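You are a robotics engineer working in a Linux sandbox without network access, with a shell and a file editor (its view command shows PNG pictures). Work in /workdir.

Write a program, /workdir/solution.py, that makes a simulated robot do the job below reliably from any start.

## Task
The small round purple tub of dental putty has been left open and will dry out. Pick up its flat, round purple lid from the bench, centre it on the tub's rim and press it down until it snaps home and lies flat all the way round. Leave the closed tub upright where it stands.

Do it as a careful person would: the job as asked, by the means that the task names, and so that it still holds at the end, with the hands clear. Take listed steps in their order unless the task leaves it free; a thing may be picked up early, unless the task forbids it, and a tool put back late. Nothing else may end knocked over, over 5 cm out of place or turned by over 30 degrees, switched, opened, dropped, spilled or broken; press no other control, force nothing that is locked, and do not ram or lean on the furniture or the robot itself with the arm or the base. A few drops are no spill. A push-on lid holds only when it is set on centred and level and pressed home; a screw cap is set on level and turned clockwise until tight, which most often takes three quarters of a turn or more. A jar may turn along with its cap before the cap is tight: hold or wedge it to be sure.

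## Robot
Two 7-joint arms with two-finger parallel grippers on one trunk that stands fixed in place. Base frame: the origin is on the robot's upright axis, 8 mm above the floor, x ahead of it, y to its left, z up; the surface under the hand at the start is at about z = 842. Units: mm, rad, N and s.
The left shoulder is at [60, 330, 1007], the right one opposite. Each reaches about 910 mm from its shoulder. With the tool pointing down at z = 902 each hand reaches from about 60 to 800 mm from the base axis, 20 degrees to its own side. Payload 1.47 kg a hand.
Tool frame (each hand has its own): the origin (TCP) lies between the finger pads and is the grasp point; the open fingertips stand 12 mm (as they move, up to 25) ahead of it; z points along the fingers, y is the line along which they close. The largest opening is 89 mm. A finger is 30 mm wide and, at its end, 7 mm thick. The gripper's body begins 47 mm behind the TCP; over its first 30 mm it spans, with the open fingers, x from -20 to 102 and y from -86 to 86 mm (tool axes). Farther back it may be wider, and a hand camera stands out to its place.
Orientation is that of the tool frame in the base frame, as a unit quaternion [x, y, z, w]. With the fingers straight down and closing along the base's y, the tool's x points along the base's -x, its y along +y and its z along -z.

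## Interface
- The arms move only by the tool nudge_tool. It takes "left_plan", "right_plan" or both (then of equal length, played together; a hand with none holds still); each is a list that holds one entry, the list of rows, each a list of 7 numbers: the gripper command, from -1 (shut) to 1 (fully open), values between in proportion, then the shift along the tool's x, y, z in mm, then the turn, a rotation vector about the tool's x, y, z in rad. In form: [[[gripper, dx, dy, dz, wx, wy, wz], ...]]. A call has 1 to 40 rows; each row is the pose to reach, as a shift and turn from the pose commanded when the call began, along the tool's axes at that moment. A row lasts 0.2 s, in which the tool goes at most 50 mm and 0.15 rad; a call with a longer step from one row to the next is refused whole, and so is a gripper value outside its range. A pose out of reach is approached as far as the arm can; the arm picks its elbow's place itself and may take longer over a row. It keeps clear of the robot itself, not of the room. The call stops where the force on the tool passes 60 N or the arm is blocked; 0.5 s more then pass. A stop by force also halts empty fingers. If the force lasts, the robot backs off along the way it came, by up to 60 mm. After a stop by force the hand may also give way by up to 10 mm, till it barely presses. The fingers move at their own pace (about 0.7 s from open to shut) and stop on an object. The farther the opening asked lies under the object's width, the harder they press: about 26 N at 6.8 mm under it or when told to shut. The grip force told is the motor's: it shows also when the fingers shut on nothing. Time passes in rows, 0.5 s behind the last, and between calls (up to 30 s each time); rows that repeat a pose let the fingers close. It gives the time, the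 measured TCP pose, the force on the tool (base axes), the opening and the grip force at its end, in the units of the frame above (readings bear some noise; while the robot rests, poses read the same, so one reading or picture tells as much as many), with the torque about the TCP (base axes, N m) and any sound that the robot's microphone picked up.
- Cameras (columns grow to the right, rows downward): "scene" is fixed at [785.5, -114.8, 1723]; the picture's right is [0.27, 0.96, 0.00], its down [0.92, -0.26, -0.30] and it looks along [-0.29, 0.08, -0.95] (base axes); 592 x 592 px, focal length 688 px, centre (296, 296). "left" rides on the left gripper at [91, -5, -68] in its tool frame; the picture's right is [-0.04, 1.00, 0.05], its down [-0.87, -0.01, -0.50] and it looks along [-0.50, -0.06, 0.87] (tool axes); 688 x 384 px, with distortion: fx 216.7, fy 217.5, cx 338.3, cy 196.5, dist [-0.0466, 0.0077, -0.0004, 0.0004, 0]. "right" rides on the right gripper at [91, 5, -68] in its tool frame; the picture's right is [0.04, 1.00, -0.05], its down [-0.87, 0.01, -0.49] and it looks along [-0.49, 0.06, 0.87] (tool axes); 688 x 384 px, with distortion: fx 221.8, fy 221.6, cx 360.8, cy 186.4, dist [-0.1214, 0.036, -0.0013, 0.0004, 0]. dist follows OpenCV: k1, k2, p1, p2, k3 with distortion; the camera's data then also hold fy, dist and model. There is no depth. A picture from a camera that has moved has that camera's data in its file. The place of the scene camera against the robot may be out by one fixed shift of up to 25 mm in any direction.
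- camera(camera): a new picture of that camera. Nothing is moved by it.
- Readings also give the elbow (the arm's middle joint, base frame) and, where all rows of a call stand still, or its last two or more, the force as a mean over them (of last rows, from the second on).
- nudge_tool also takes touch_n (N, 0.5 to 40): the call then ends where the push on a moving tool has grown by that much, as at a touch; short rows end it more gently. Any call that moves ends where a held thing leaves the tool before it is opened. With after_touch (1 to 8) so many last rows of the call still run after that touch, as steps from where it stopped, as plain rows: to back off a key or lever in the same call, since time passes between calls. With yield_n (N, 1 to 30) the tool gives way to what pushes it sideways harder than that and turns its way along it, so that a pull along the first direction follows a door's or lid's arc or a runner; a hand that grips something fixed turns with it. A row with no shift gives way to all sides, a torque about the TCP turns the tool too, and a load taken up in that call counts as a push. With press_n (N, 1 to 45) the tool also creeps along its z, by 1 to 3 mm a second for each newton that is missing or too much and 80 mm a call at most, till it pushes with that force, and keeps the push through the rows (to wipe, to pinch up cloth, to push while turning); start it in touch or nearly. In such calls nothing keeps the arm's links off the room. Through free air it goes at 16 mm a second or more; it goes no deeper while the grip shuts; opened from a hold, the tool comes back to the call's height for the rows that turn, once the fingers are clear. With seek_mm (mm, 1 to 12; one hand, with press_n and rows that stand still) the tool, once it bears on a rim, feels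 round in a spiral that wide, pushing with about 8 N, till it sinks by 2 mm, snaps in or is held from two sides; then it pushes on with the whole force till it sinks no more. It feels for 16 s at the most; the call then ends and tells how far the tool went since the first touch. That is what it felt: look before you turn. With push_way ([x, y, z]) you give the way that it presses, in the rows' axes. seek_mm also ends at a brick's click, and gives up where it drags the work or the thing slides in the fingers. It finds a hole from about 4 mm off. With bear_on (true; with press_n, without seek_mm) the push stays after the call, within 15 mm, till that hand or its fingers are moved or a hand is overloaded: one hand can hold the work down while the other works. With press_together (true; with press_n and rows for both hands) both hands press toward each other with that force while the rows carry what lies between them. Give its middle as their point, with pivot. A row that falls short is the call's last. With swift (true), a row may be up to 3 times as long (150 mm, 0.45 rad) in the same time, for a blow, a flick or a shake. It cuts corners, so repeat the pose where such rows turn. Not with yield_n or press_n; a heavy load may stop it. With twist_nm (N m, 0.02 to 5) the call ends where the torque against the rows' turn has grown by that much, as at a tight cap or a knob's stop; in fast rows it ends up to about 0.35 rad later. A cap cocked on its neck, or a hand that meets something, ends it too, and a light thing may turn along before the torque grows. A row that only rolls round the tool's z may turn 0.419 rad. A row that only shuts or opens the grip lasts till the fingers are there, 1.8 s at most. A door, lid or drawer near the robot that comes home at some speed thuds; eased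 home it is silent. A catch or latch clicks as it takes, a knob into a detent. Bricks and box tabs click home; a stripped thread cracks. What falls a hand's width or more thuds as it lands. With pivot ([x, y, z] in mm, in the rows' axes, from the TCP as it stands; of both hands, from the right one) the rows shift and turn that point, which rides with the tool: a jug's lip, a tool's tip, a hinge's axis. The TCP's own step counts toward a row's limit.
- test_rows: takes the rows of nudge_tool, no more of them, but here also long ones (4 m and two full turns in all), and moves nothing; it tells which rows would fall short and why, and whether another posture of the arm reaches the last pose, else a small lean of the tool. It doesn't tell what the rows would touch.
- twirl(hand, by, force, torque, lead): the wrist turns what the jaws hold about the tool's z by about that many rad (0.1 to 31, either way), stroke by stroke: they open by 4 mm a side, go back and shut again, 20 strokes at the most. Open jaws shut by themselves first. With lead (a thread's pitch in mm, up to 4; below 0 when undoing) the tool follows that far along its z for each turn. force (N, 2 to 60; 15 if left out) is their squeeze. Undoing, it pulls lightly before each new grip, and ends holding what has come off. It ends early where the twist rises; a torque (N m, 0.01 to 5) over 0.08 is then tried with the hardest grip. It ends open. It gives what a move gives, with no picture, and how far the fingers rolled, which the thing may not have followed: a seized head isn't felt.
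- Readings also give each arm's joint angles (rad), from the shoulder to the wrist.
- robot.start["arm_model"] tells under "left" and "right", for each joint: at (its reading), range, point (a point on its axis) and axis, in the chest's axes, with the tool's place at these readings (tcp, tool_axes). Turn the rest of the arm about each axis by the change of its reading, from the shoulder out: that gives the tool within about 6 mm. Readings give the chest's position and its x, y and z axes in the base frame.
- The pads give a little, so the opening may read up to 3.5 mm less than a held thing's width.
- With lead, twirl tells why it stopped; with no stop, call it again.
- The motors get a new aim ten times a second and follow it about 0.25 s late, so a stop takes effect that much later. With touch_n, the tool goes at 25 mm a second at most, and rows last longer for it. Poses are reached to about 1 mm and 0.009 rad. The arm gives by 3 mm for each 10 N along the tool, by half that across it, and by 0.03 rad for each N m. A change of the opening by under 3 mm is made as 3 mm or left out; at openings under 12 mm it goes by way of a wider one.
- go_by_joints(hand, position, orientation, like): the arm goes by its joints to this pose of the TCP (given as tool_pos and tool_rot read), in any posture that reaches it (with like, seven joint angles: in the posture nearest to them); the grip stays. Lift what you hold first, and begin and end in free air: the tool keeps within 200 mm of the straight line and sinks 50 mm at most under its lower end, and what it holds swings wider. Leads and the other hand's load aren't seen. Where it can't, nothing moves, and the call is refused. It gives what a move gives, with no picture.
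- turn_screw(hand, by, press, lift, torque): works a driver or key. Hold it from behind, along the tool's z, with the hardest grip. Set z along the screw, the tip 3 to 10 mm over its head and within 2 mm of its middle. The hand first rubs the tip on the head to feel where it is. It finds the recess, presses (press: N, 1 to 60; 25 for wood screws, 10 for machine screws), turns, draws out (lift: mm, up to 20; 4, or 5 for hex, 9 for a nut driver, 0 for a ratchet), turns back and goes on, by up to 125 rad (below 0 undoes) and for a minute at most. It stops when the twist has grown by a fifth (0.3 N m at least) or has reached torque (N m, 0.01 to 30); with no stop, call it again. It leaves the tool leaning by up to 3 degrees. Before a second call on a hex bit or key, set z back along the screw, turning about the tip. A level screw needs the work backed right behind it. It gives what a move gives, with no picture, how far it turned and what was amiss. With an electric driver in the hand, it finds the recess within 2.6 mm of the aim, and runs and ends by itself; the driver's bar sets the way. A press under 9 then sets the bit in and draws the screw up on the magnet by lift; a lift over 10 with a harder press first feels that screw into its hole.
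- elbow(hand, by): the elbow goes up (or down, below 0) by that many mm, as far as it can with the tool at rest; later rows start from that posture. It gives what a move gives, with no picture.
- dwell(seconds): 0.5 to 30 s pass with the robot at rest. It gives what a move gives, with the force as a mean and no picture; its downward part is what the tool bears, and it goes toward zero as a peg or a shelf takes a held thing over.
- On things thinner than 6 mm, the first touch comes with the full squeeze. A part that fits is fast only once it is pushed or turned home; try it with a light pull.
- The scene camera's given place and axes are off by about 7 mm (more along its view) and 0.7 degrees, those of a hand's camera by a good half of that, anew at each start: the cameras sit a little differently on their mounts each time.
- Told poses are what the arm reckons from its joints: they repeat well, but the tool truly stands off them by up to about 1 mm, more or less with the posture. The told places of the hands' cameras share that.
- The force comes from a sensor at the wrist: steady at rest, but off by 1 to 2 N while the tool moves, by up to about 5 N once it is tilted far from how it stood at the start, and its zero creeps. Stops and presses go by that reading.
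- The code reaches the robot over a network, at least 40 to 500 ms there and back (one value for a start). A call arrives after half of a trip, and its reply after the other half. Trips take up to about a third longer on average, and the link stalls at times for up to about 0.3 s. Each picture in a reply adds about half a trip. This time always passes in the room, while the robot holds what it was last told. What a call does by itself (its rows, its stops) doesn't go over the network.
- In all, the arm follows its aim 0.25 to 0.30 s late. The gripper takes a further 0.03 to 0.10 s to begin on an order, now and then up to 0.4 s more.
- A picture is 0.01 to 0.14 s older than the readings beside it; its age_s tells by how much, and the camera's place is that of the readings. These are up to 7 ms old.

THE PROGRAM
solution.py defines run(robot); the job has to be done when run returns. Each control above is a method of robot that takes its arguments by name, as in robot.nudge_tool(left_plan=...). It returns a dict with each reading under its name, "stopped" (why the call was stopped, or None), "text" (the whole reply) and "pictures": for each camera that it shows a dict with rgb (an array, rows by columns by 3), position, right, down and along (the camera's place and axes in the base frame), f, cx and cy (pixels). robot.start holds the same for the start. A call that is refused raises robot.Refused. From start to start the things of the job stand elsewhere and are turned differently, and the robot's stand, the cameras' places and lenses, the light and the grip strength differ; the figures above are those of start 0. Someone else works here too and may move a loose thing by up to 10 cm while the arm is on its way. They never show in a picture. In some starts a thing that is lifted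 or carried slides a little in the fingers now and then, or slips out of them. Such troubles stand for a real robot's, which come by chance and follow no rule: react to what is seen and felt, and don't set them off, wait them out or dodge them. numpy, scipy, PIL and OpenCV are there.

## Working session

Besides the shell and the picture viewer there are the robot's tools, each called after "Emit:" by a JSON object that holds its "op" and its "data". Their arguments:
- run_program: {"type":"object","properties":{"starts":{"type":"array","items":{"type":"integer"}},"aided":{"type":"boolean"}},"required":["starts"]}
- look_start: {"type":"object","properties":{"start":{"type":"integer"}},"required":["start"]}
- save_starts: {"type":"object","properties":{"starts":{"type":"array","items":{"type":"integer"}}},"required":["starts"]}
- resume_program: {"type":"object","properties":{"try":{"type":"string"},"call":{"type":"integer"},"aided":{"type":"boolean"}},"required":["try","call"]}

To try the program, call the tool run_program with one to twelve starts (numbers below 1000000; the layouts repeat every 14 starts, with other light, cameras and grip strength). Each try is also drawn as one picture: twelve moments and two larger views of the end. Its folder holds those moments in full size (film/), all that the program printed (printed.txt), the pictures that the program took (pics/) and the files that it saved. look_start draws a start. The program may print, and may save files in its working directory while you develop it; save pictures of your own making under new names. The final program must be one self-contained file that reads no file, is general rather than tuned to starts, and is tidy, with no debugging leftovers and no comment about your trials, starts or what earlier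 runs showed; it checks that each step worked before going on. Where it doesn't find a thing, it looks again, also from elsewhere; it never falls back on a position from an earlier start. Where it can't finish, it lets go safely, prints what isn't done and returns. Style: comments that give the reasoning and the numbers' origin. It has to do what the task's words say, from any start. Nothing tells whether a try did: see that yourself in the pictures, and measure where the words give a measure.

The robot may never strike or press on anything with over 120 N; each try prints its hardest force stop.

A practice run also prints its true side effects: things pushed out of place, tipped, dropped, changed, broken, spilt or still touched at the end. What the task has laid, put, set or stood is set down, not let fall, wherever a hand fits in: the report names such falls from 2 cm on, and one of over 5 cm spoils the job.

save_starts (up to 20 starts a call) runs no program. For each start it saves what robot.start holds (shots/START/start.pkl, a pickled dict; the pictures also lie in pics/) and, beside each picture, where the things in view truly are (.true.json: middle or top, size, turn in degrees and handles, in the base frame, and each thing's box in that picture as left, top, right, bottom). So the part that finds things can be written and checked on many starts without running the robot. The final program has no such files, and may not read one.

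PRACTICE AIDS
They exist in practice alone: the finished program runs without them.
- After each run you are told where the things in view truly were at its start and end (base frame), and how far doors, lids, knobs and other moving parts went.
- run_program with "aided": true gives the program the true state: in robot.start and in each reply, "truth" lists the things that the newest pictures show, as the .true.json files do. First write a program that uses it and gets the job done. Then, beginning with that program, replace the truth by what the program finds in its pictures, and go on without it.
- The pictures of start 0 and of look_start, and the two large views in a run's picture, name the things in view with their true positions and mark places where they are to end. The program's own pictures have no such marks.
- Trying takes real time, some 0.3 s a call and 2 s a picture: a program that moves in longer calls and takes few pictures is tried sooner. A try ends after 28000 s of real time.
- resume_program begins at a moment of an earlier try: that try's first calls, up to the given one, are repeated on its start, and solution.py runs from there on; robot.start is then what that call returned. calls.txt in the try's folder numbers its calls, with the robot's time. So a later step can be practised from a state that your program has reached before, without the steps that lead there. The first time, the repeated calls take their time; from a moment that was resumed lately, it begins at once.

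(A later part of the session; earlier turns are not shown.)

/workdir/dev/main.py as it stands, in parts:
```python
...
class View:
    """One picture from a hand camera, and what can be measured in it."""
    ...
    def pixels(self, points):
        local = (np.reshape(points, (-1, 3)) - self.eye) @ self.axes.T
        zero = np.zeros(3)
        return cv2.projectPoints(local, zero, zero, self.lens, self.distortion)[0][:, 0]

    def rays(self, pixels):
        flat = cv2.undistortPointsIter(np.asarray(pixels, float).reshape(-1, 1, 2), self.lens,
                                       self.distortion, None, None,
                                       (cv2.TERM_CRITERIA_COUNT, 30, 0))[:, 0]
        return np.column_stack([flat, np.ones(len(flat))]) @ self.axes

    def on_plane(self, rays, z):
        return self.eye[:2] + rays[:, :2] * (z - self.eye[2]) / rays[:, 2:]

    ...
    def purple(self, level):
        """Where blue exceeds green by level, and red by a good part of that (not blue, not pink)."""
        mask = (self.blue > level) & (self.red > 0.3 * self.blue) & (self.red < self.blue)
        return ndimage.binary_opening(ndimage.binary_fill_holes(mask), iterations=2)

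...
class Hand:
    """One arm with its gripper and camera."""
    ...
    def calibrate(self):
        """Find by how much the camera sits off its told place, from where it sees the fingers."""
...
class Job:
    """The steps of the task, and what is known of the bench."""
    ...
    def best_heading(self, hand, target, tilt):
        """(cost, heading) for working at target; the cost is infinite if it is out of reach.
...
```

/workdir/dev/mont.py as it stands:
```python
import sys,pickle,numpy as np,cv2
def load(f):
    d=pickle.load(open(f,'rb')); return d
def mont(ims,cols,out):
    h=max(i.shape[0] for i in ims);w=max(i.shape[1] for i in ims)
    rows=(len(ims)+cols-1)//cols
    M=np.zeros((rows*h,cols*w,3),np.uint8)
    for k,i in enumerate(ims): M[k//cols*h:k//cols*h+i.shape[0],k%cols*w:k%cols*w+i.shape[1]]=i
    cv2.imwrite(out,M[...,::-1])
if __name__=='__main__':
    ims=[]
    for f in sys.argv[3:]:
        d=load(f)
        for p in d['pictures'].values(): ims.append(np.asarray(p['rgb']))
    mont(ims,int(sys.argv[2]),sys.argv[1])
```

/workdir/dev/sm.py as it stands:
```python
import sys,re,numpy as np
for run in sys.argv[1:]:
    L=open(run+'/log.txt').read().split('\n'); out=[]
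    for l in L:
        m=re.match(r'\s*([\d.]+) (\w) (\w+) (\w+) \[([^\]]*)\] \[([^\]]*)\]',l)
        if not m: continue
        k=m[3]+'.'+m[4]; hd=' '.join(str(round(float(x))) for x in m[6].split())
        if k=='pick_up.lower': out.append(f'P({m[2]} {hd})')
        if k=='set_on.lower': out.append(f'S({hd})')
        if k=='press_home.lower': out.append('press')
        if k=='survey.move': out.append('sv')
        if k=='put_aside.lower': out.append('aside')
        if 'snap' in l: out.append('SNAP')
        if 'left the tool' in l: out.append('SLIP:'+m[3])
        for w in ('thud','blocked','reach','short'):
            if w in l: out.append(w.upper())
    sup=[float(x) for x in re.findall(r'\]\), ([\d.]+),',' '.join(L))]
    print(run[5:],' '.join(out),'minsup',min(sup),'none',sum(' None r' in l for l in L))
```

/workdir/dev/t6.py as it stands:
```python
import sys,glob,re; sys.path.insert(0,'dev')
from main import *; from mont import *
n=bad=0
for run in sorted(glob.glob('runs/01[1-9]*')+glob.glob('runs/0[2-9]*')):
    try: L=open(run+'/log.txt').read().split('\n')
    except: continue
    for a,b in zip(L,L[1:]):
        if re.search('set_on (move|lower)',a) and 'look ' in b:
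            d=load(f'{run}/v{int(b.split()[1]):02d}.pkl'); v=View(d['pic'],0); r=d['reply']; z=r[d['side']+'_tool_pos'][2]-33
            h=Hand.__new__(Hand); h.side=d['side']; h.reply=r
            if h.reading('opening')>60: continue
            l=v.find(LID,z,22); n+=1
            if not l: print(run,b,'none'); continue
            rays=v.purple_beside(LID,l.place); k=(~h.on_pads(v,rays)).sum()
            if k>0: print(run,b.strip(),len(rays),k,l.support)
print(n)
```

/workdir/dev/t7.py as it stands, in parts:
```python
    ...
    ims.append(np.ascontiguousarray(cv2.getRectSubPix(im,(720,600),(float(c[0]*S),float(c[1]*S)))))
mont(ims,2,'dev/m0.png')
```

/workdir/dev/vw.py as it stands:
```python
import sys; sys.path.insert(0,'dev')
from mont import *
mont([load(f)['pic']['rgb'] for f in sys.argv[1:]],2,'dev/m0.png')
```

```bash
cd /workdir && python dev/sm.py runs/019*; ls shots/1 shots/1/pics | head -20; python - <<'E'
import glob,json,collections
for s in range(0,34):
    out={}
    for f in glob.glob(f'shots/{s}/**/*.true.json',recursive=True):
        d=json.load(open(f)); d=d if isinstance(d,list) else d.get('things',d)
        for t in d:
            n=t.get('name','')
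            if 'putty' in n: out[n]=t.get('middle') or t.get('top')
    if out: print(s,s%14,out)
E
```

```text
019_start12 sv sv P(r -35 50) aside P(r 1 50) S(23 50) press SNAP minsup 0.79 none 2
019_start20 sv P(l -22 45) SLIP:pick_up P(l -22 45) SLIP:sight_tub P(l 22 45) SLIP:lay_flat P(l 28 45) SLIP:pick_up P(l 28 45) S(28 45) press SNAP minsup 0.75 none 2
shots/1:
pics
start.pkl

shots/1/pics:
000_left.json
000_left.png
000_left.true.json
000_right.json
000_right.png
000_right.true.json
000_scene.json
000_scene.png
000_scene.true.json
0 0 {'putty tub': None}
1 1 {'putty tub': None}
2 2 {'putty tub': None}
3 3 {'putty tub': None}
4 4 {'putty tub': None, 'putty tub lid': None}
5 5 {'putty tub': None}
6 6 {'putty tub': None}
7 7 {'putty tub': None}
8 8 {'putty tub': None}
9 9 {'putty tub': None}
10 10 {'putty tub': None}
11 11 {'putty tub': None}
12 12 {'putty tub': None, 'putty tub lid': None}
13 13 {'putty tub': None}
14 0 {'putty tub': None}
15 1 {'putty tub': None}
16 2 {'putty tub': None, 'putty tub lid': None}
17 3 {'putty tub': None}
18 4 {'putty tub': None}
19 5 {'putty tub': None}
20 6 {'putty tub': None, 'putty tub lid': None}
21 7 {'putty tub': None}
22 8 {'putty tub': None}
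23 9 {'putty tub': None}
24 10 {'putty tub': None, 'putty tub lid': None}
25 11 {'putty tub': None}
26 12 {'putty tub': None, 'putty tub lid': None}
27 13 {'putty tub': None}
28 0 {'putty tub': None}
29 1 {'putty tub': None}
30 2 {'putty tub': None}
31 3 {'putty tub': None}
32 4 {'putty tub': None, 'putty tub lid': None}
33 5 {'putty tub': None}
```

```bash
cd /workdir && python - <<'E'
import sys,pickle; sys.path.insert(0,'dev')
from main import *
np.set_printoptions(precision=0,suppress=True)
for s in range(14):
    d=pickle.load(open(f'shots/{s}/start.pkl','rb')); v=View(d['pictures']['scene'],0)
    m=v.purple(0.25); lab,n=ndimage.label(m); o=[]
    for k in range(1,n+1):
        a=(lab==k).sum()
        if 500<a<3000:
            c=np.array(ndimage.center_of_mass(lab==k))[::-1]; o.append((v.on_plane(v.rays([c]),860)[0],int(a)))
    print(s,o)
E
```

```text
0 [(array([820.,  58.]), 1524), (array([ 759., -176.]), 1533)]
1 [(array([639., 144.]), 2234), (array([747.,  15.]), 1519)]
2 [(array([722., 126.]), 1729), (array([ 781., -155.]), 1096)]
3 [(array([ 758., -111.]), 1635), (array([745., 116.]), 1621)]
4 [(array([666.,  68.]), 1508), (array([ 772., -119.]), 1651)]
5 [(array([765.,  73.]), 1612), (array([ 802., -153.]), 1677)]
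6 [(array([707., 174.]), 522)]
7 [(array([751., -58.]), 1660), (array([741., 109.]), 1683)]
8 [(array([ 767., -146.]), 1160), (array([789., 140.]), 1334)]
9 [(array([759.,  96.]), 2056), (array([ 818., -183.]), 2063)]
10 [(array([692., 107.]), 2055), (array([ 786., -119.]), 2223)]
11 [(array([719.,  85.]), 535)]
12 [(array([836.,  91.]), 570), (array([ 763., -210.]), 532)]
13 [(array([633.,  65.]), 1799), (array([ 739., -115.]), 1864)]
```

```bash
cd /workdir && python - <<'E'
import sys,pickle; sys.path.insert(0,'dev')
from main import *
class R: start=pickle.load(open('shots/0/start.pkl','rb'))
j=Job(R)
class C:
    def room(s,*a,**k): return 1e3
j.clutter=C(); j.tub=np.array([0,0,850.]); j.bench_z=850
for z in (850,882):
  for tilt in (45,55,60,65):
    print(z,tilt,[(y,max(x for x in range(600,1100,5) if min(j.best_heading(h,np.array([x,y,z],float),np.radians(tilt))[0] for h in j.hands)<np.inf)) for y in (-300,-200,-100,0,100,200)])
E
awk 'length>100{print FILENAME": "FNR": "length}' dev/main.py; python -m pyflakes dev/main.py 2>&1 | head
```

```text
850 45 [(-300, 930), (-200, 920), (-100, 900), (0, 865), (100, 900), (200, 920)]
850 55 [(-300, 950), (-200, 940), (-100, 920), (0, 885), (100, 920), (200, 940)]
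850 60 [(-300, 955), (-200, 945), (-100, 925), (0, 890), (100, 925), (200, 945)]
850 65 [(-300, 955), (-200, 950), (-100, 925), (0, 895), (100, 925), (200, 950)]
882 45 [(-300, 930), (-200, 920), (-100, 895), (0, 865), (100, 895), (200, 920)]
882 55 [(-300, 950), (-200, 940), (-100, 920), (0, 885), (100, 920), (200, 940)]
882 60 [(-300, 955), (-200, 950), (-100, 925), (0, 895), (100, 930), (200, 950)]
882 65 [(-300, 960), (-200, 950), (-100, 930), (0, 900), (100, 930), (200, 950)]
dev/main.py: 165: 101
dev/main.py: 268: 104
dev/main.py: 478: 104
python3.13: No module named pyflakes
```

Emit:
{"op": "save_starts", "data": {"starts": [500,501,502,503,504,505,506,507,508,509,510,511,512,513,514,515,516,517,518,519]}}

```text
shots/500: start.pkl, pics/000_scene.true.json, pics/000_right.true.json, pics/000_left.true.json
shots/501: start.pkl, pics/000_scene.true.json, pics/000_right.true.json, pics/000_left.true.json
shots/502: start.pkl, pics/000_scene.true.json, pics/000_right.true.json, pics/000_left.true.json
shots/503: start.pkl, pics/000_scene.true.json, pics/000_right.true.json, pics/000_left.true.json
shots/504: start.pkl, pics/000_scene.true.json, pics/000_right.true.json, pics/000_left.true.json
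shots/505: start.pkl, pics/000_scene.true.json, pics/000_right.true.json, pics/000_left.true.json
shots/506: start.pkl, pics/000_scene.true.json, pics/000_right.true.json, pics/000_left.true.json
shots/507: start.pkl, pics/000_scene.true.json, pics/000_right.true.json, pics/000_left.true.json
shots/508: start.pkl, pics/000_scene.true.json, pics/000_right.true.json, pics/000_left.true.json
shots/509: start.pkl, pics/000_scene.true.json, pics/000_right.true.json, pics/000_left.true.json
shots/510: start.pkl, pics/000_scene.true.json, pics/000_right.true.json, pics/000_left.true.json
shots/511: start.pkl, pics/000_scene.true.json, pics/000_right.true.json, pics/000_left.true.json
shots/512: start.pkl, pics/000_scene.true.json, pics/000_right.true.json, pics/000_left.true.json
shots/513: start.pkl, pics/000_scene.true.json, pics/000_right.true.json, pics/000_left.true.json
shots/514: start.pkl, pics/000_scene.true.json, pics/000_right.true.json, pics/000_left.true.json
shots/515: start.pkl, pics/000_scene.true.json, pics/000_right.true.json, pics/000_left.true.json
shots/516: start.pkl, pics/000_scene.true.json, pics/000_right.true.json, pics/000_left.true.json
shots/517: start.pkl, pics/000_scene.true.json, pics/000_right.true.json, pics/000_left.true.json
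shots/518: start.pkl, pics/000_scene.true.json, pics/000_right.true.json, pics/000_left.true.json
shots/519: start.pkl, pics/000_scene.true.json, pics/000_right.true.json, pics/000_left.true.json
```

Emit:
{"op": "save_starts", "data": {"starts": [70520,70521,70522,70523,70524,70525,70526,70527,70528,70529,70530,70531,70532,70533,70534,70535,70536,70537,70538,70539]}}

```text
shots/70520: start.pkl, pics/000_scene.true.json, pics/000_right.true.json, pics/000_left.true.json
shots/70521: start.pkl, pics/000_scene.true.json, pics/000_right.true.json, pics/000_left.true.json
shots/70522: start.pkl, pics/000_scene.true.json, pics/000_right.true.json, pics/000_left.true.json
shots/70523: start.pkl, pics/000_scene.true.json, pics/000_right.true.json, pics/000_left.true.json
shots/70524: start.pkl, pics/000_scene.true.json, pics/000_right.true.json, pics/000_left.true.json
shots/70525: start.pkl, pics/000_scene.true.json, pics/000_right.true.json, pics/000_left.true.json
shots/70526: start.pkl, pics/000_scene.true.json, pics/000_right.true.json, pics/000_left.true.json
shots/70527: start.pkl, pics/000_scene.true.json, pics/000_right.true.json, pics/000_left.true.json
shots/70528: start.pkl, pics/000_scene.true.json, pics/000_right.true.json, pics/000_left.true.json
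shots/70529: start.pkl, pics/000_scene.true.json, pics/000_right.true.json, pics/000_left.true.json
shots/70530: start.pkl, pics/000_scene.true.json, pics/000_right.true.json, pics/000_left.true.json
shots/70531: start.pkl, pics/000_scene.true.json, pics/000_right.true.json, pics/000_left.true.json
shots/70532: start.pkl, pics/000_scene.true.json, pics/000_right.true.json, pics/000_left.true.json
shots/70533: start.pkl, pics/000_scene.true.json, pics/000_right.true.json, pics/000_left.true.json
shots/70534: start.pkl, pics/000_scene.true.json, pics/000_right.true.json, pics/000_left.true.json
shots/70535: start.pkl, pics/000_scene.true.json, pics/000_right.true.json, pics/000_left.true.json
shots/70536: start.pkl, pics/000_scene.true.json, pics/000_right.true.json, pics/000_left.true.json
shots/70537: start.pkl, pics/000_scene.true.json, pics/000_right.true.json, pics/000_left.true.json
shots/70538: start.pkl, pics/000_scene.true.json, pics/000_right.true.json, pics/000_left.true.json
shots/70539: start.pkl, pics/000_scene.true.json, pics/000_right.true.json, pics/000_left.true.json
```

```bash
cd /workdir && python - <<'E'
import sys,pickle,glob,json; sys.path.insert(0,'dev')
from main import *; from mont import *
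P={0:(756,-198),1:(750,9),2:(773,-148),3:(762,-126),4:(764,-110),5:(793,-120),6:(786,-91),7:(763,-45),8:(774,-126),9:(817,-174),10:(781,-114),11:(786,-154),12:(759,-217),13:(732,-101)}
ims=[]; sizes=set()
for s in sorted(int(p.split('/')[1]) for p in glob.glob('shots/*')):
    d=pickle.load(open(f'shots/{s}/start.pkl','rb')); p=d['pictures']['scene']; v=View(p,0)
    c=v.pixels(np.array([*P[s%14],858.]))[0]
    im=cv2.resize(cv2.getRectSubPix(np.asarray(p['rgb']),(96,96),tuple(map(float,c))),(120,120),interpolation=cv2.INTER_CUBIC)
    cv2.putText(im,str(s),(2,10),0,0.35,(255,255,0)); ims.append(im)
    for f in glob.glob(f'shots/{s}/pics/*.true.json'):
        t=json.load(open(f)); t=t if isinstance(t,list) else t.get('things',t)
        for x in t:
            if 'putty' in x.get('name',''): sizes.add((x['name'],str([x[k] for k in x if 'size' in k])))
mont(ims,11,'dev/m0.png'); print(sorted(sizes))
E
```

```text
[('putty tub', '[[52.0, 52.0, 32.0]]'), ('putty tub lid', '[[54.0, 54.0, 6.0]]')]
```

View /workdir/dev/m0.png

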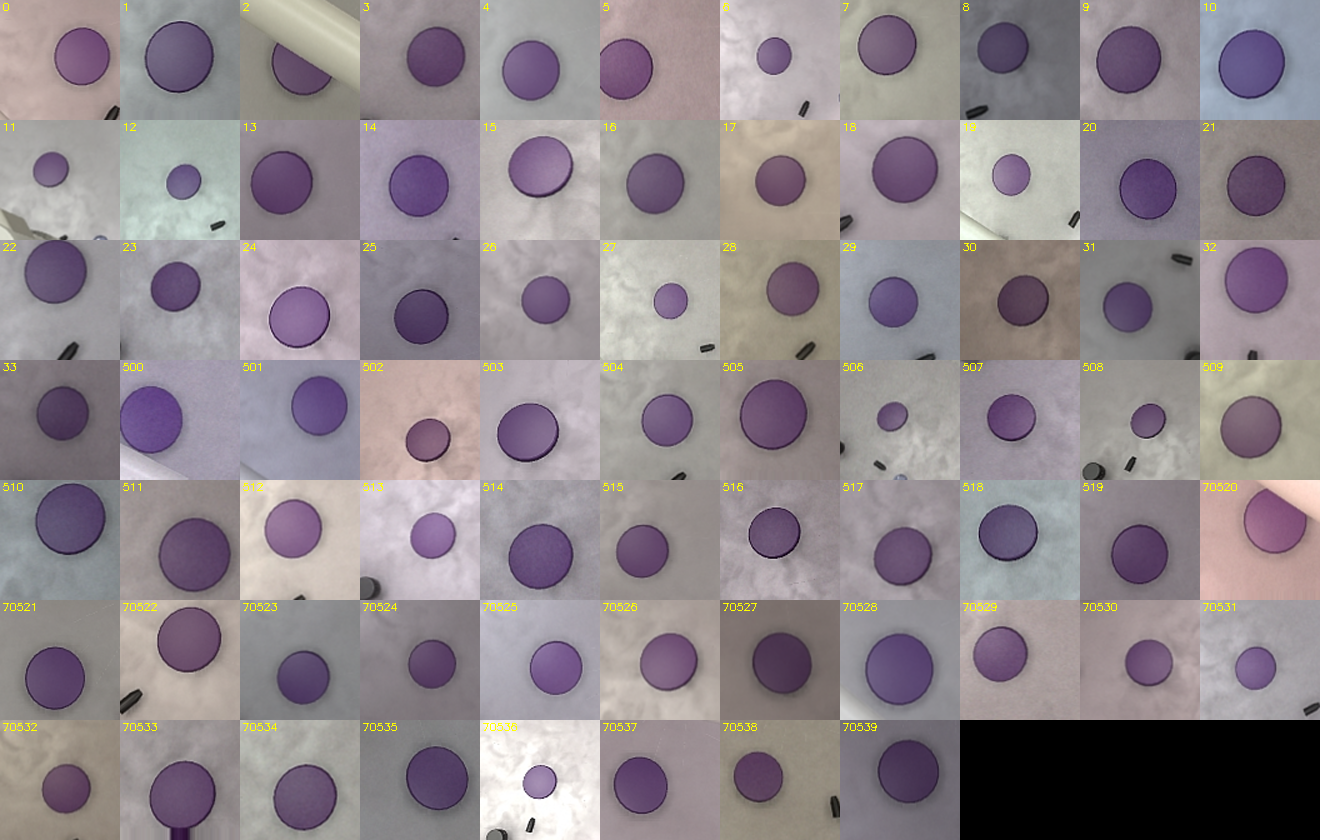

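```bash
cd /workdir && python - <<'E'
import sys,pickle,glob,json; sys.path.insert(0,'dev')
from main import *; from mont import *
R=[];I={}
for s in sorted(int(p.split('/')[1]) for p in glob.glob('shots/*')):
    d=pickle.load(open(f'shots/{s}/start.pkl','rb')); im=np.asarray(d['pictures']['left']['rgb']); I[s]=im
    a=im[150:260,200:480].astype(np.float32); m=np.median(a.reshape(-1,3),axis=0)
    noise=np.median(abs(a-cv2.GaussianBlur(a,(0,0),2))); sat=(im.max(2)>252).mean()
    R.append((s,m.mean(),np.log(m[0]/m[1]),np.log(m[2]/m[1]),noise/m.mean()*100,sat,d['pictures']['left']['f']))
R=np.array(R); pick=[]
for k,n in enumerate(['bright','r/g','b/g','noise','sat','f'],1):
    o=np.argsort(R[:,k]); print(n,[(int(R[i,0]),round(float(R[i,k]),2)) for i in [*o[:3],*o[-3:]]]); pick+=[int(R[o[0],0]),int(R[o[-1],0])]
pick=list(dict.fromkeys(pick)); print(pick)
ims=[cv2.putText(cv2.resize(I[s],(344,192),interpolation=cv2.INTER_AREA),str(s),(2,14),0,0.5,(255,255,0)) for s in pick]
mont(ims,4,'dev/m0.png')
E
```

```text
bright [(70531, 111.67), (8, 130.67), (70524, 133.33), (504, 193.33), (4, 194.33), (10, 194.67)]
r/g [(70530, -0.08), (500, -0.08), (1, -0.07), (70521, 0.14), (11, 0.14), (19, 0.16)]
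b/g [(70527, -0.12), (6, -0.11), (25, -0.11), (70537, 0.07), (508, 0.08), (10, 0.12)]
noise [(7, 0.28), (504, 0.28), (22, 0.3), (70529, 1.17), (20, 1.22), (70524, 1.22)]
sat [(5, 0.0), (13, 0.0), (11, 0.0), (29, 0.0), (70521, 0.01), (504, 0.01)]
f [(70539, 183.3), (70529, 183.8), (70537, 184.0), (501, 289.6), (509, 297.0), (70532, 310.9)]
[70531, 10, 70530, 19, 70527, 7, 70524, 5, 504, 70539, 70532]
```

View /workdir/dev/m0.png

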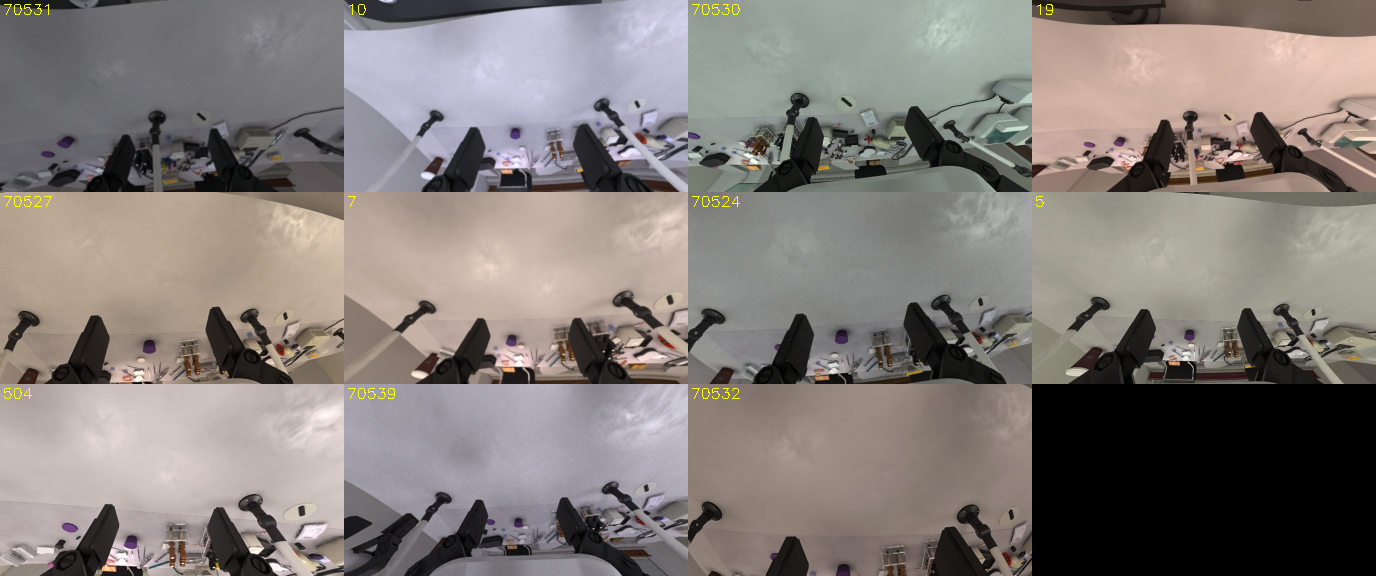

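```bash
cd /workdir && cat dev/main.py dev/dbg.py > solution.py
```

```text
(no output)
```

Emit:
{"op": "run_program", "data": {"starts": [70532,509,70531,70529,70524,504,19]}}

```text
start 70532: the program ran to its end; ended at 66 s after 37 calls; force stops 0; side effects: none; picture: runs/022_start70532/film.png
truly, at the start (base frame, mm): putty tub middle [818.0, 36.0, 858.0], turned -164.0 degrees; end lamp lower arm middle [572.0, -333.0, 1119.0], turned to 0.0 degrees (shut -30.0, open 30.0); end lamp swivel middle [539.0, -352.0, 887.0], turned to 0.0 degrees (shut -70.0, open 70.0); syringe screw plunger middle [733.0, 192.0, 935.0], turned to 0.0 degrees (shut 0.0, open 360.0); syringe screw plunger middle [731.0, 226.0, 935.0], turned to 0.0 degrees (shut 0.0, open 360.0); teaching lamp lower arm middle [654.0, 457.0, 1103.0], turned to 0.0 degrees (shut -30.0, open 30.0); syringe screw plunger middle [750.0, 227.0, 935.0], turned to 0.0 degrees (shut 0.0, open 360.0); dentine syringe middle [733.0, 192.0, 882.0], turned 101.0 degrees; dentine syringe middle [731.0, 226.0, 882.0], turned 97.0 degrees; syringe screw plunger middle [718.0, 332.0, 935.0], turned to -0.0 degrees (shut 0.0, open 360.0); syringe screw plunger middle [772.0, 195.0, 935.0], turned to 0.0 degrees (shut 0.0, open 360.0)
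truly, at the end (base frame, mm): end lamp lower arm middle [572.0, -333.0, 1119.0], turned to 0.0 degrees (shut -30.0, open 30.0); end lamp swivel middle [539.0, -352.0, 887.0], turned to 0.0 degrees (shut -70.0, open 70.0); syringe screw plunger middle [733.0, 192.0, 935.0], turned to 0.0 degrees (shut 0.0, open 360.0); syringe screw plunger middle [731.0, 226.0, 935.0], turned to 0.0 degrees (shut 0.0, open 360.0); dentine syringe middle [733.0, 192.0, 882.0], turned 101.0 degrees; syringe screw plunger middle [750.0, 227.0, 935.0], turned to 0.0 degrees (shut 0.0, open 360.0); syringe screw plunger middle [772.0, 195.0, 935.0], turned to 0.0 degrees (shut 0.0, open 360.0); dentine syringe middle [731.0, 226.0, 882.0], turned 97.0 degrees; syringe cap middle [733.0, 192.0, 853.0], turned 101.0 degrees; syringe screw plunger middle [770.0, 229.0, 935.0], turned to 0.0 degrees (shut 0.0, open 360.0); syringe screw plunger middle [791.0, 196.0, 935.0], turned to 0.0 degrees (shut 0.0, open 360.0); dentine syringe middle [750.0, 227.0, 882.0], turned 84.0 degrees; dentine syringe middle [772.0, 195.0, 882.0], turned 99.0 degrees; dentine syringe rack middle [761.0, 211.0, 874.0], turned 94.0 degrees; putty tub lid middle [817.0, 36.0, 877.0], turned 107.0 degrees; syringe cap middle [731.0, 226.0, 853.0], turned 97.0 degrees
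truly, parts that move: end lamp lower arm turns from -30 (shut) to 30 (open) degrees: 0 at the start, 0 to 0 on the way, 0 at the end; end lamp swivel turns from -70 (shut) to 70 (open) degrees: 0 at the start, 0 to 0 on the way, 0 at the end; syringe screw plunger turns from 0 (shut) to 360 (open) degrees: 0 at the start, 0 to 0 on the way, 0 at the end; syringe screw plunger turns from 0 (shut) to 360 (open) degrees: 0 at the start, 0 to 0 on the way, 0 at the end; teaching lamp lower arm turns from -30 (shut) to 30 (open) degrees: 0 at the start, 0 to 0 on the way, 0 at the end; syringe screw plunger turns from 0 (shut) to 360 (open) degrees: 0 at the start, 0 to 0 on the way, 0 at the end; syringe screw plunger turns from 0 (shut) to 360 (open) degrees: -0 at the start, -0 to -0 on the way, -0 at the end; syringe screw plunger turns from 0 (shut) to 360 (open) degrees: 0 at the start, 0 to 0 on the way, 0 at the end
The lid has snapped home and lies flat on the tub.

start 509: the program ran to its end; ended at 69 s after 37 calls; force stops 0; side effects: none; picture: runs/022_start509/film.png
truly, at the start (base frame, mm): putty tub middle [758.0, 98.0, 864.0], turned -144.0 degrees; end lamp lower arm middle [596.0, -250.0, 1125.0], turned to 0.0 degrees (shut -30.0, open 30.0); end lamp swivel middle [564.0, -270.0, 893.0], turned to 0.0 degrees (shut -70.0, open 70.0)
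truly, at the end (base frame, mm): end lamp lower arm middle [596.0, -250.0, 1125.0], turned to 0.0 degrees (shut -30.0, open 30.0); putty tub lid middle [758.0, 98.0, 883.0], turned 105.0 degrees; end lamp swivel middle [564.0, -270.0, 893.0], turned to 0.0 degrees (shut -70.0, open 70.0); syringe screw plunger middle [748.0, 278.0, 941.0], turned to 0.0 degrees (shut 0.0, open 360.0); dentine syringe middle [748.0, 278.0, 888.0], turned 102.0 degrees; syringe screw plunger middle [745.0, 312.0, 941.0], turned to 0.0 degrees (shut 0.0, open 360.0); syringe screw plunger middle [787.0, 281.0, 941.0], turned to 0.0 degrees (shut 0.0, open 360.0); syringe cap middle [748.0, 278.0, 859.0], turned 102.0 degrees; syringe screw plunger middle [765.0, 313.0, 941.0], turned to 0.0 degrees (shut 0.0, open 360.0); dentine syringe middle [745.0, 312.0, 888.0], turned 98.0 degrees; dappen dish middle [849.0, -15.0, 855.0], turned 64.0 degrees; dentine syringe middle [787.0, 281.0, 888.0], turned 100.0 degrees; syringe screw plunger middle [806.0, 282.0, 941.0], turned to 0.0 degrees (shut 0.0, open 360.0); syringe screw plunger middle [784.0, 315.0, 941.0], turned to 0.0 degrees (shut 0.0, open 360.0); dentine syringe rack middle [776.0, 297.0, 880.0], turned 95.0 degrees; dentine syringe middle [765.0, 313.0, 888.0], turned 85.0 degrees
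truly, parts that move: end lamp lower arm turns from -30 (shut) to 30 (open) degrees: 0 at the start, 0 to 0 on the way, 0 at the end; end lamp swivel turns from -70 (shut) to 70 (open) degrees: 0 at the start, 0 to 0 on the way, 0 at the end; teaching lamp lower arm turns from -30 (shut) to 30 (open) degrees: 0 at the start, 0 to 0 on the way, 0 at the end; teaching lamp swivel turns from -70 (shut) to 70 (open) degrees: -0 at the start, -0 to -0 on the way, -0 at the end; syringe screw plunger turns from 0 (shut) to 360 (open) degrees: 0 at the start, 0 to 0 on the way, 0 at the end; syringe screw plunger turns from 0 (shut) to 360 (open) degrees: 0 at the start, 0 to 0 on the way, 0 at the end; syringe screw plunger turns from 0 (shut) to 360 (open) degrees: 0 at the start, 0 to 0 on the way, 0 at the end; syringe screw plunger turns from 0 (shut) to 360 (open) degrees: 0 at the start, 0 to 0 on the way, 0 at the end
The lid has snapped home and lies flat on the tub.

start 70531: the program ran to its end; ended at 74 s after 43 calls; force stops 0; side effects: none; picture: runs/022_start70531/film.png
truly, at the start (base frame, mm): putty tub middle [629.0, 75.0, 874.0], turned 60.0 degrees; end lamp lower arm middle [568.0, -239.0, 1135.0], turned to 0.0 degrees (shut -30.0, open 30.0); end lamp swivel middle [537.0, -261.0, 903.0], turned to 0.0 degrees (shut -70.0, open 70.0); teaching lamp lower arm middle [577.0, 555.0, 1120.0], turned to 0.0 degrees (shut -30.0, open 30.0); teaching lamp swivel middle [525.0, 532.0, 903.0], turned to -0.0 degrees (shut -70.0, open 70.0); syringe screw plunger middle [647.0, 470.0, 952.0], turned to -0.0 degrees (shut 0.0, open 360.0); syringe screw plunger middle [667.0, 473.0, 952.0], turned to 0.0 degrees (shut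 0.0, open 360.0); syringe screw plunger middle [652.0, 436.0, 952.0], turned to -0.0 degrees (shut 0.0, open 360.0); dappen dish middle [641.0, 567.0, 870.0], turned 93.0 degrees; enamel syringe middle [647.0, 470.0, 898.0], turned 104.0 degrees; syringe screw plunger middle [686.0, 476.0, 952.0], turned to -0.0 degrees (shut 0.0, open 360.0); syringe screw plunger middle [672.0, 440.0, 952.0], turned to -0.0 degrees (shut 0.0, open 360.0); cotton roll box lid middle [700.0, 608.0, 920.0], turned to -0.0 degrees (shut 0.0, open 115.0); enamel syringe middle [667.0, 473.0, 898.0], turned 91.0 degrees; putty tub lid middle [732.0, -100.0, 861.0], turned 85.0 degrees; enamel syringe middle [652.0, 436.0, 898.0], turned 110.0 degrees
truly, at the end (base frame, mm): putty tub lid middle [626.0, 73.0, 893.0], turned 114.0 degrees; end lamp lower arm middle [568.0, -239.0, 1135.0], turned to 0.0 degrees (shut -30.0, open 30.0); end lamp swivel middle [537.0, -261.0, 903.0], turned to 0.0 degrees (shut -70.0, open 70.0); syringe screw plunger middle [680.0, 299.0, 952.0], turned to 0.0 degrees (shut 0.0, open 360.0); dentine syringe middle [680.0, 299.0, 898.0], turned 106.0 degrees; syringe screw plunger middle [675.0, 332.0, 952.0], turned to 0.0 degrees (shut 0.0, open 360.0); syringe screw plunger middle [718.0, 305.0, 952.0], turned to 0.0 degrees (shut 0.0, open 360.0); syringe cap middle [680.0, 299.0, 869.0], turned 106.0 degrees; loose tip cap middle [810.0, -54.0, 863.0], turned -179.0 degrees; syringe screw plunger middle [694.0, 335.0, 952.0], turned to 0.0 degrees (shut 0.0, open 360.0); dentine syringe middle [675.0, 332.0, 898.0], turned 102.0 degrees; syringe screw plunger middle [738.0, 308.0, 952.0], turned to 0.0 degrees (shut 0.0, open 360.0); dentine syringe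 middle [718.0, 305.0, 898.0], turned 104.0 degrees; felt polishing pad middle [799.0, 167.0, 864.0], turned 75.0 degrees; dentine syringe rack middle [706.0, 320.0, 890.0], turned 99.0 degrees; syringe screw plunger middle [713.0, 338.0, 952.0], turned to 0.0 degrees (shut 0.0, open 360.0)
truly, parts that move: end lamp lower arm turns from -30 (shut) to 30 (open) degrees: 0 at the start, 0 to 0 on the way, 0 at the end; end lamp swivel turns from -70 (shut) to 70 (open) degrees: 0 at the start, 0 to 0 on the way, 0 at the end; teaching lamp lower arm turns from -30 (shut) to 30 (open) degrees: 0 at the start, 0 to 0 on the way, 0 at the end; teaching lamp swivel turns from -70 (shut) to 70 (open) degrees: -0 at the start, -0 to -0 on the way, -0 at the end; syringe screw plunger turns from 0 (shut) to 360 (open) degrees: -0 at the start, -0 to -0 on the way, -0 at the end; syringe screw plunger turns from 0 (shut) to 360 (open) degrees: 0 at the start, 0 to 0 on the way, 0 at the end; syringe screw plunger turns from 0 (shut) to 360 (open) degrees: -0 at the start, -0 to -0 on the way, -0 at the end; syringe screw plunger turns from 0 (shut) to 360 (open) degrees: -0 at the start, -0 to -0 on the way, -0 at the end
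The lid has snapped home and lies flat on the tub.

start 70529: the program ran to its end; ended at 66 s after 37 calls; force stops 0; side effects: none; picture: runs/022_start70529/film.png
truly, at the start (base frame, mm): putty tub middle [738.0, 100.0, 865.0], turned 110.0 degrees; end lamp lower arm middle [618.0, -311.0, 1126.0], turned to 0.0 degrees (shut -30.0, open 30.0); end lamp swivel middle [588.0, -333.0, 894.0], turned to 0.0 degrees (shut -70.0, open 70.0); syringe screw plunger middle [728.0, 228.0, 942.0], turned to 0.0 degrees (shut 0.0, open 360.0); teaching lamp lower arm middle [624.0, 484.0, 1110.0], turned to 0.0 degrees (shut -30.0, open 30.0); syringe screw plunger middle [723.0, 261.0, 942.0], turned to 0.0 degrees (shut 0.0, open 360.0)
truly, at the end (base frame, mm): putty tub lid middle [737.0, 100.0, 884.0], turned 131.0 degrees; end lamp lower arm middle [618.0, -311.0, 1126.0], turned to 0.0 degrees (shut -30.0, open 30.0); syringe screw plunger middle [728.0, 228.0, 942.0], turned to 0.0 degrees (shut 0.0, open 360.0); end lamp swivel middle [588.0, -333.0, 894.0], turned to 0.0 degrees (shut -70.0, open 70.0); syringe screw plunger middle [723.0, 261.0, 942.0], turned to 0.0 degrees (shut 0.0, open 360.0); dentine syringe middle [728.0, 228.0, 889.0], turned 106.0 degrees; syringe screw plunger middle [742.0, 264.0, 942.0], turned to 0.0 degrees (shut 0.0, open 360.0); syringe screw plunger middle [766.0, 234.0, 942.0], turned to 0.0 degrees (shut 0.0, open 360.0); dentine syringe middle [723.0, 261.0, 889.0], turned 102.0 degrees; syringe cap middle [728.0, 228.0, 860.0], turned 106.0 degrees; syringe screw plunger middle [761.0, 267.0, 942.0], turned to 0.0 degrees (shut 0.0, open 360.0); syringe screw plunger middle [786.0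, 237.0, 942.0], turned to 0.0 degrees (shut 0.0, open 360.0); dentine syringe middle [742.0, 264.0, 889.0], turned 89.0 degrees; dentine syringe middle [766.0, 234.0, 889.0], turned 104.0 degrees; dentine syringe rack middle [754.0, 249.0, 881.0], turned 99.0 degrees; syringe screw plunger middle [780.0, 270.0, 942.0], turned to 0.0 degrees (shut 0.0, open 360.0)
truly, parts that move: end lamp lower arm turns from -30 (shut) to 30 (open) degrees: 0 at the start, 0 to 0 on the way, 0 at the end; end lamp swivel turns from -70 (shut) to 70 (open) degrees: 0 at the start, 0 to 0 on the way, 0 at the end; syringe screw plunger turns from 0 (shut) to 360 (open) degrees: 0 at the start, 0 to 0 on the way, 0 at the end; teaching lamp lower arm turns from -30 (shut) to 30 (open) degrees: 0 at the start, 0 to 0 on the way, 0 at the end; syringe screw plunger turns from 0 (shut) to 360 (open) degrees: 0 at the start, 0 to 0 on the way, 0 at the end; teaching lamp swivel turns from -70 (shut) to 70 (open) degrees: -0 at the start, -0 to -0 on the way, -0 at the end; syringe screw plunger turns from 0 (shut) to 360 (open) degrees: -0 at the start, -0 to -0 on the way, -0 at the end; syringe screw plunger turns from 0 (shut) to 360 (open) degrees: -0 at the start, -0 to -0 on the way, -0 at the end
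The lid has snapped home and lies flat on the tub.

start 70524: the program ran to its end; ended at 70 s after 37 calls; force stops 0; side effects: none; picture: runs/022_start70524/film.png
truly, at the start (base frame, mm): putty tub middle [722.0, 177.0, 870.0], turned 4.0 degrees; end lamp lower arm middle [603.0, -220.0, 1131.0], turned to 0.0 degrees (shut -30.0, open 30.0); end lamp swivel middle [571.0, -240.0, 899.0], turned to 0.0 degrees (shut -70.0, open 70.0); syringe screw plunger middle [748.0, 310.0, 947.0], turned to -0.0 degrees (shut 0.0, open 360.0); syringe screw plunger middle [745.0, 344.0, 947.0], turned to -0.0 degrees (shut 0.0, open 360.0); dentine syringe middle [748.0, 310.0, 894.0], turned 102.0 degrees; syringe screw plunger middle [765.0, 346.0, 947.0], turned to -0.0 degrees (shut 0.0, open 360.0); dentine syringe middle [745.0, 344.0, 894.0], turned 98.0 degrees; syringe screw plunger middle [729.0, 450.0, 947.0], turned to -0.0 degrees (shut 0.0, open 360.0); teaching lamp swivel middle [608.0, 553.0, 899.0], turned to -0.0 degrees (shut -70.0, open 70.0); syringe screw plunger middle [787.0, 314.0, 947.0], turned to -0.0 degrees (shut 0.0, open 360.0); teaching lamp lower arm middle [662.0, 573.0, 1115.0], turned to 0.0 degrees (shut -30.0, open 30.0); dentine syringe middle [765.0, 346.0, 894.0], turned 85.0 degrees; syringe screw plunger middle [784.0, 348.0, 947.0], turned to -0.0 degrees (shut 0.0, open 360.0); syringe screw plunger middle [726.0, 484.0, 947.0], turned to -0.0 degrees (shut 0.0, open 360.0); syringe screw plunger middle [749.0, 452.0, 947.0], turned to -0.0 degrees (shut 0.0, open 360.0)
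truly, at the end (base frame, mm): end lamp lower arm middle [603.0, -220.0, 1131.0], turned to 0.0 degrees (shut -30.0, open 30.0); end lamp swivel middle [571.0, -240.0, 899.0], turned to 0.0 degrees (shut -70.0, open 70.0); putty tub lid middle [722.0, 178.0, 889.0], turned 159.0 degrees; syringe screw plunger middle [748.0, 310.0, 947.0], turned to -0.0 degrees (shut 0.0, open 360.0); dentine syringe middle [748.0, 310.0, 894.0], turned 102.0 degrees; end lamp upper arm middle [759.0, -120.0, 1355.0], turned to 0.0 degrees (shut -35.0, open 35.0); syringe screw plunger middle [745.0, 344.0, 947.0], turned to -0.0 degrees (shut 0.0, open 360.0); syringe screw plunger middle [787.0, 314.0, 947.0], turned to -0.0 degrees (shut 0.0, open 360.0); syringe cap middle [748.0, 310.0, 865.0], turned 102.0 degrees
truly, parts that move: end lamp lower arm turns from -30 (shut) to 30 (open) degrees: 0 at the start, 0 to 0 on the way, 0 at the end; end lamp swivel turns from -70 (shut) to 70 (open) degrees: 0 at the start, 0 to 0 on the way, 0 at the end; syringe screw plunger turns from 0 (shut) to 360 (open) degrees: -0 at the start, -0 to -0 on the way, -0 at the end; syringe screw plunger turns from 0 (shut) to 360 (open) degrees: -0 at the start, -0 to -0 on the way, -0 at the end; syringe screw plunger turns from 0 (shut) to 360 (open) degrees: -0 at the start, -0 to -0 on the way, -0 at the end; syringe screw plunger turns from 0 (shut) to 360 (open) degrees: -0 at the start, -0 to -0 on the way, -0 at the end; teaching lamp swivel turns from -70 (shut) to 70 (open) degrees: -0 at the start, -0 to -0 on the way, -0 at the end; syringe screw plunger turns from 0 (shut) to 360 (open) degrees: -0 at the start, -0 to -0 on the way, -0 at the end
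The lid has snapped home and lies flat on the tub.

start 504: the program ran to its end; ended at 79 s after 37 calls; force stops 0; side effects: none; picture: runs/022_start504/film.png
truly, at the start (base frame, mm): putty tub middle [818.0, 36.0, 858.0], turned -164.0 degrees; end lamp lower arm middle [572.0, -333.0, 1119.0], turned to 0.0 degrees (shut -30.0, open 30.0); end lamp swivel middle [539.0, -352.0, 887.0], turned to 0.0 degrees (shut -70.0, open 70.0); syringe screw plunger middle [733.0, 192.0, 935.0], turned to 0.0 degrees (shut 0.0, open 360.0); syringe screw plunger middle [731.0, 226.0, 935.0], turned to 0.0 degrees (shut 0.0, open 360.0); dentine syringe middle [733.0, 192.0, 882.0], turned 101.0 degrees; syringe screw plunger middle [750.0, 227.0, 935.0], turned to 0.0 degrees (shut 0.0, open 360.0); dentine syringe middle [731.0, 226.0, 882.0], turned 97.0 degrees; syringe screw plunger middle [718.0, 332.0, 935.0], turned to -0.0 degrees (shut 0.0, open 360.0); syringe screw plunger middle [772.0, 195.0, 935.0], turned to 0.0 degrees (shut 0.0, open 360.0); syringe screw plunger middle [770.0, 229.0, 935.0], turned to 0.0 degrees (shut 0.0, open 360.0); syringe cap middle [733.0, 192.0, 853.0], turned 101.0 degrees; dentine syringe middle [750.0, 227.0, 882.0], turned 84.0 degrees; syringe cap middle [731.0, 226.0, 853.0], turned 97.0 degrees; teaching lamp swivel middle [600.0, 439.0, 887.0], turned to -0.0 degrees (shut -70.0, open 70.0); syringe screw plunger middle [738.0, 333.0, 935.0], turned to -0.0 degrees (shut 0.0, open 360.0)
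truly, at the end (base frame, mm): end lamp lower arm middle [572.0, -333.0, 1119.0], turned to 0.0 degrees (shut -30.0, open 30.0); end lamp swivel middle [539.0, -352.0, 887.0], turned to 0.0 degrees (shut -70.0, open 70.0); syringe screw plunger middle [733.0, 192.0, 935.0], turned to 0.0 degrees (shut 0.0, open 360.0); syringe screw plunger middle [731.0, 226.0, 935.0], turned to 0.0 degrees (shut 0.0, open 360.0); dentine syringe middle [733.0, 192.0, 882.0], turned 101.0 degrees; syringe screw plunger middle [750.0, 227.0, 935.0], turned to 0.0 degrees (shut 0.0, open 360.0); syringe screw plunger middle [772.0, 195.0, 935.0], turned to 0.0 degrees (shut 0.0, open 360.0); dentine syringe middle [731.0, 226.0, 882.0], turned 97.0 degrees; syringe cap middle [733.0, 192.0, 853.0], turned 101.0 degrees; syringe screw plunger middle [770.0, 229.0, 935.0], turned to 0.0 degrees (shut 0.0, open 360.0); syringe screw plunger middle [791.0, 196.0, 935.0], turned to 0.0 degrees (shut 0.0, open 360.0); dentine syringe middle [750.0, 227.0, 882.0], turned 84.0 degrees; dentine syringe middle [772.0, 195.0, 882.0], turned 99.0 degrees; dentine syringe rack middle [761.0, 211.0, 874.0], turned 94.0 degrees; syringe cap middle [731.0, 226.0, 853.0], turned 97.0 degrees; putty tub lid middle [817.0, 36.0, 877.0], turned 104.0 degrees
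truly, parts that move: end lamp lower arm turns from -30 (shut) to 30 (open) degrees: 0 at the start, 0 to 0 on the way, 0 at the end; end lamp swivel turns from -70 (shut) to 70 (open) degrees: 0 at the start, 0 to 0 on the way, 0 at the end; syringe screw plunger turns from 0 (shut) to 360 (open) degrees: 0 at the start, 0 to 0 on the way, 0 at the end; syringe screw plunger turns from 0 (shut) to 360 (open) degrees: 0 at the start, 0 to 0 on the way, 0 at the end; syringe screw plunger turns from 0 (shut) to 360 (open) degrees: 0 at the start, 0 to 0 on the way, 0 at the end; syringe screw plunger turns from 0 (shut) to 360 (open) degrees: -0 at the start, -0 to -0 on the way, -0 at the end; syringe screw plunger turns from 0 (shut) to 360 (open) degrees: 0 at the start, 0 to 0 on the way, 0 at the end; syringe screw plunger turns from 0 (shut) to 360 (open) degrees: 0 at the start, 0 to 0 on the way, 0 at the end
The lid has snapped home and lies flat on the tub.

start 19: the program ran to its end; ended at 63 s after 37 calls; force stops 0; side effects: none; picture: runs/022_start19/film.png
truly, at the start (base frame, mm): putty tub middle [758.0, 98.0, 864.0], turned -144.0 degrees; end lamp lower arm middle [596.0, -250.0, 1125.0], turned to 0.0 degrees (shut -30.0, open 30.0); end lamp swivel middle [564.0, -270.0, 893.0], turned to 0.0 degrees (shut -70.0, open 70.0); teaching lamp lower arm middle [665.0, 542.0, 1109.0], turned to 0.0 degrees (shut -30.0, open 30.0); teaching lamp swivel middle [611.0, 522.0, 893.0], turned to -0.0 degrees (shut -70.0, open 70.0); end lamp upper arm middle [754.0, -153.0, 1349.0], turned to 0.0 degrees (shut -35.0, open 35.0); syringe screw plunger middle [728.0, 451.0, 941.0], turned to -0.0 degrees (shut 0.0, open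 360.0)
truly, at the end (base frame, mm): end lamp lower arm middle [596.0, -250.0, 1125.0], turned to 0.0 degrees (shut -30.0, open 30.0); putty tub lid middle [758.0, 98.0, 883.0], turned 104.0 degrees; end lamp swivel middle [564.0, -270.0, 893.0], turned to 0.0 degrees (shut -70.0, open 70.0); syringe screw plunger middle [748.0, 278.0, 941.0], turned to -0.0 degrees (shut 0.0, open 360.0); dentine syringe middle [748.0, 278.0, 888.0], turned 102.0 degrees; syringe screw plunger middle [745.0, 312.0, 941.0], turned to -0.0 degrees (shut 0.0, open 360.0); syringe screw plunger middle [787.0, 281.0, 941.0], turned to -0.0 degrees (shut 0.0, open 360.0); syringe cap middle [748.0, 278.0, 859.0], turned 102.0 degrees; syringe screw plunger middle [765.0, 313.0, 941.0], turned to -0.0 degrees (shut 0.0, open 360.0); dappen dish middle [849.0, -15.0, 855.0], turned 64.0 degrees; dentine syringe middle [745.0, 312.0, 888.0], turned 98.0 degrees; end lamp upper arm middle [754.0, -153.0, 1349.0], turned to 0.0 degrees (shut -35.0, open 35.0); dentine syringe middle [787.0, 281.0, 888.0], turned 100.0 degrees; syringe screw plunger middle [806.0, 282.0, 941.0], turned to 0.0 degrees (shut 0.0, open 360.0); syringe screw plunger middle [784.0, 315.0, 941.0], turned to -0.0 degrees (shut 0.0, open 360.0); dentine syringe rack middle [776.0, 297.0, 880.0], turned 95.0 degrees
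truly, parts that move: end lamp lower arm turns from -30 (shut) to 30 (open) degrees: 0 at the start, 0 to 0 on the way, 0 at the end; end lamp swivel turns from -70 (shut) to 70 (open) degrees: 0 at the start, 0 to 0 on the way, 0 at the end; teaching lamp lower arm turns from -30 (shut) to 30 (open) degrees: 0 at the start, 0 to 0 on the way, 0 at the end; teaching lamp swivel turns from -70 (shut) to 70 (open) degrees: -0 at the start, -0 to -0 on the way, -0 at the end; end lamp upper arm turns from -35 (shut) to 35 (open) degrees: 0 at the start, 0 to 0 on the way, 0 at the end; syringe screw plunger turns from 0 (shut) to 360 (open) degrees: -0 at the start, -0 to -0 on the way, -0 at the end; syringe screw plunger turns from 0 (shut) to 360 (open) degrees: -0 at the start, -0 to -0 on the way, -0 at the end; syringe screw plunger turns from 0 (shut) to 360 (open) degrees: -0 at the start, -0 to -0 on the way, -0 at the end
The lid has snapped home and lies flat on the tub.
```

```bash
cd /workdir && python dev/sm.py runs/022*; python dev/t6.py | tail -12; cat > dev/t8.py <<'E'
import sys,glob; sys.path.insert(0,'dev')
import main
from main import *; from mont import *
np.set_printoptions(precision=1,suppress=True)
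last={}
_ls=main.least_squares
def ls(*a,**k):
    r=_ls(*a,**k); last['r']=r; last['a']=k.get('args'); return r
main.least_squares=ls
for f in sorted(glob.glob('runs/01[1-9]*/v0*.pkl')+glob.glob('runs/0[2-9]*/v0*.pkl')):
    d=load(f)
    if d['shift'] is not None: continue
    h=Hand.__new__(Hand); h.side=d['side']; h.reply=d['reply']; h.look=lambda: View(d['pic'],0)
    h.calibrate(); r=last['r']
    if np.mean(abs(r.fun)<1)<0.97 or last['a'][0][:,1].max()>370: print(f[5:],h.side,round(d['pic']['f']),h.camera_shift,np.mean(abs(r.fun)<1),'max row',last['a'][0][:,1].max().round(),d['pic']['rgb'].shape)
E
python dev/t8.py; python dev/vw.py runs/022_start70532/v0{1,5,7,9}.pkl
```

```text
022_start19 sv P(l -26 50) S(13 50) press SNAP minsup 0.88 none 0
022_start504 sv P(l -37 50) S(3 50) press SNAP minsup 0.83 none 0
022_start509 sv P(l -26 50) S(13 50) press SNAP minsup 0.88 none 0
022_start70524 sv P(l -22 45) S(28 45) press SNAP minsup 0.83 none 0
022_start70529 sv P(l -30 50) S(14 50) press SNAP minsup 0.88 none 0
022_start70531 sv P(l -22 45) S(14 45) press press SNAP minsup 0.88 none 0
022_start70532 sv P(l -38 50) S(2 50) press SNAP minsup 0.62 none 0
runs/011_start100 look 18 16 1 0.9583333333333334
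runs/011_start100 look 19 7 1 0.9166666666666666
runs/013_start107 look 10 95 1 0.9583333333333334
runs/016_start23 look 36 107 4 1.0
runs/017_start13 look 14 121 44 0.875
runs/017_start2 look 13 229 74 0.75
runs/017_start23 look 12 192 79 0.9166666666666666
runs/018_start117 look 9 75 1 0.9583333333333334
runs/018_start117 look 10 70 2 1.0
runs/018_start122 look 9 105 2 0.9583333333333334
runs/018_start122 look 10 127 4 0.9583333333333334
112
011_start101/v01.pkl left 266 [-3.9  2.   2.7] 0.9625 max row 335.0 (384, 688, 3)
011_start103/v01.pkl left 228 [-2.3  1.4 -0. ] 0.8375 max row 313.0 (384, 688, 3)
013_start111/v01.pkl left 212 [-3.4  0.3  4.3] 0.95 max row 302.0 (384, 688, 3)
013_start98/v01.pkl left 220 [-9.9 -0.8  6. ] 0.85 max row 292.0 (384, 688, 3)
014_start6/v01.pkl left 255 [ 1.7 -0.9  5.8] 1.0 max row 384.0 (384, 688, 3)
018_start114/v01.pkl left 237 [ 7.4 -0.1 -6.8] 0.875 max row 337.0 (384, 688, 3)
018_start119/v01.pkl left 229 [ 6.8 -3.3 -4.1] 0.8625 max row 298.0 (384, 688, 3)
018_start123/v01.pkl left 228 [-0.1 -1.8 -2.1] 0.925 max row 309.0 (384, 688, 3)
018_start125/v01.pkl left 226 [-1.   3.6 -2.8] 0.875 max row 309.0 (384, 688, 3)
022_start70532/v01.pkl left 311 [-0.8 -1.7  7.4] 0.775 max row 409.0 (384, 688, 3)
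```

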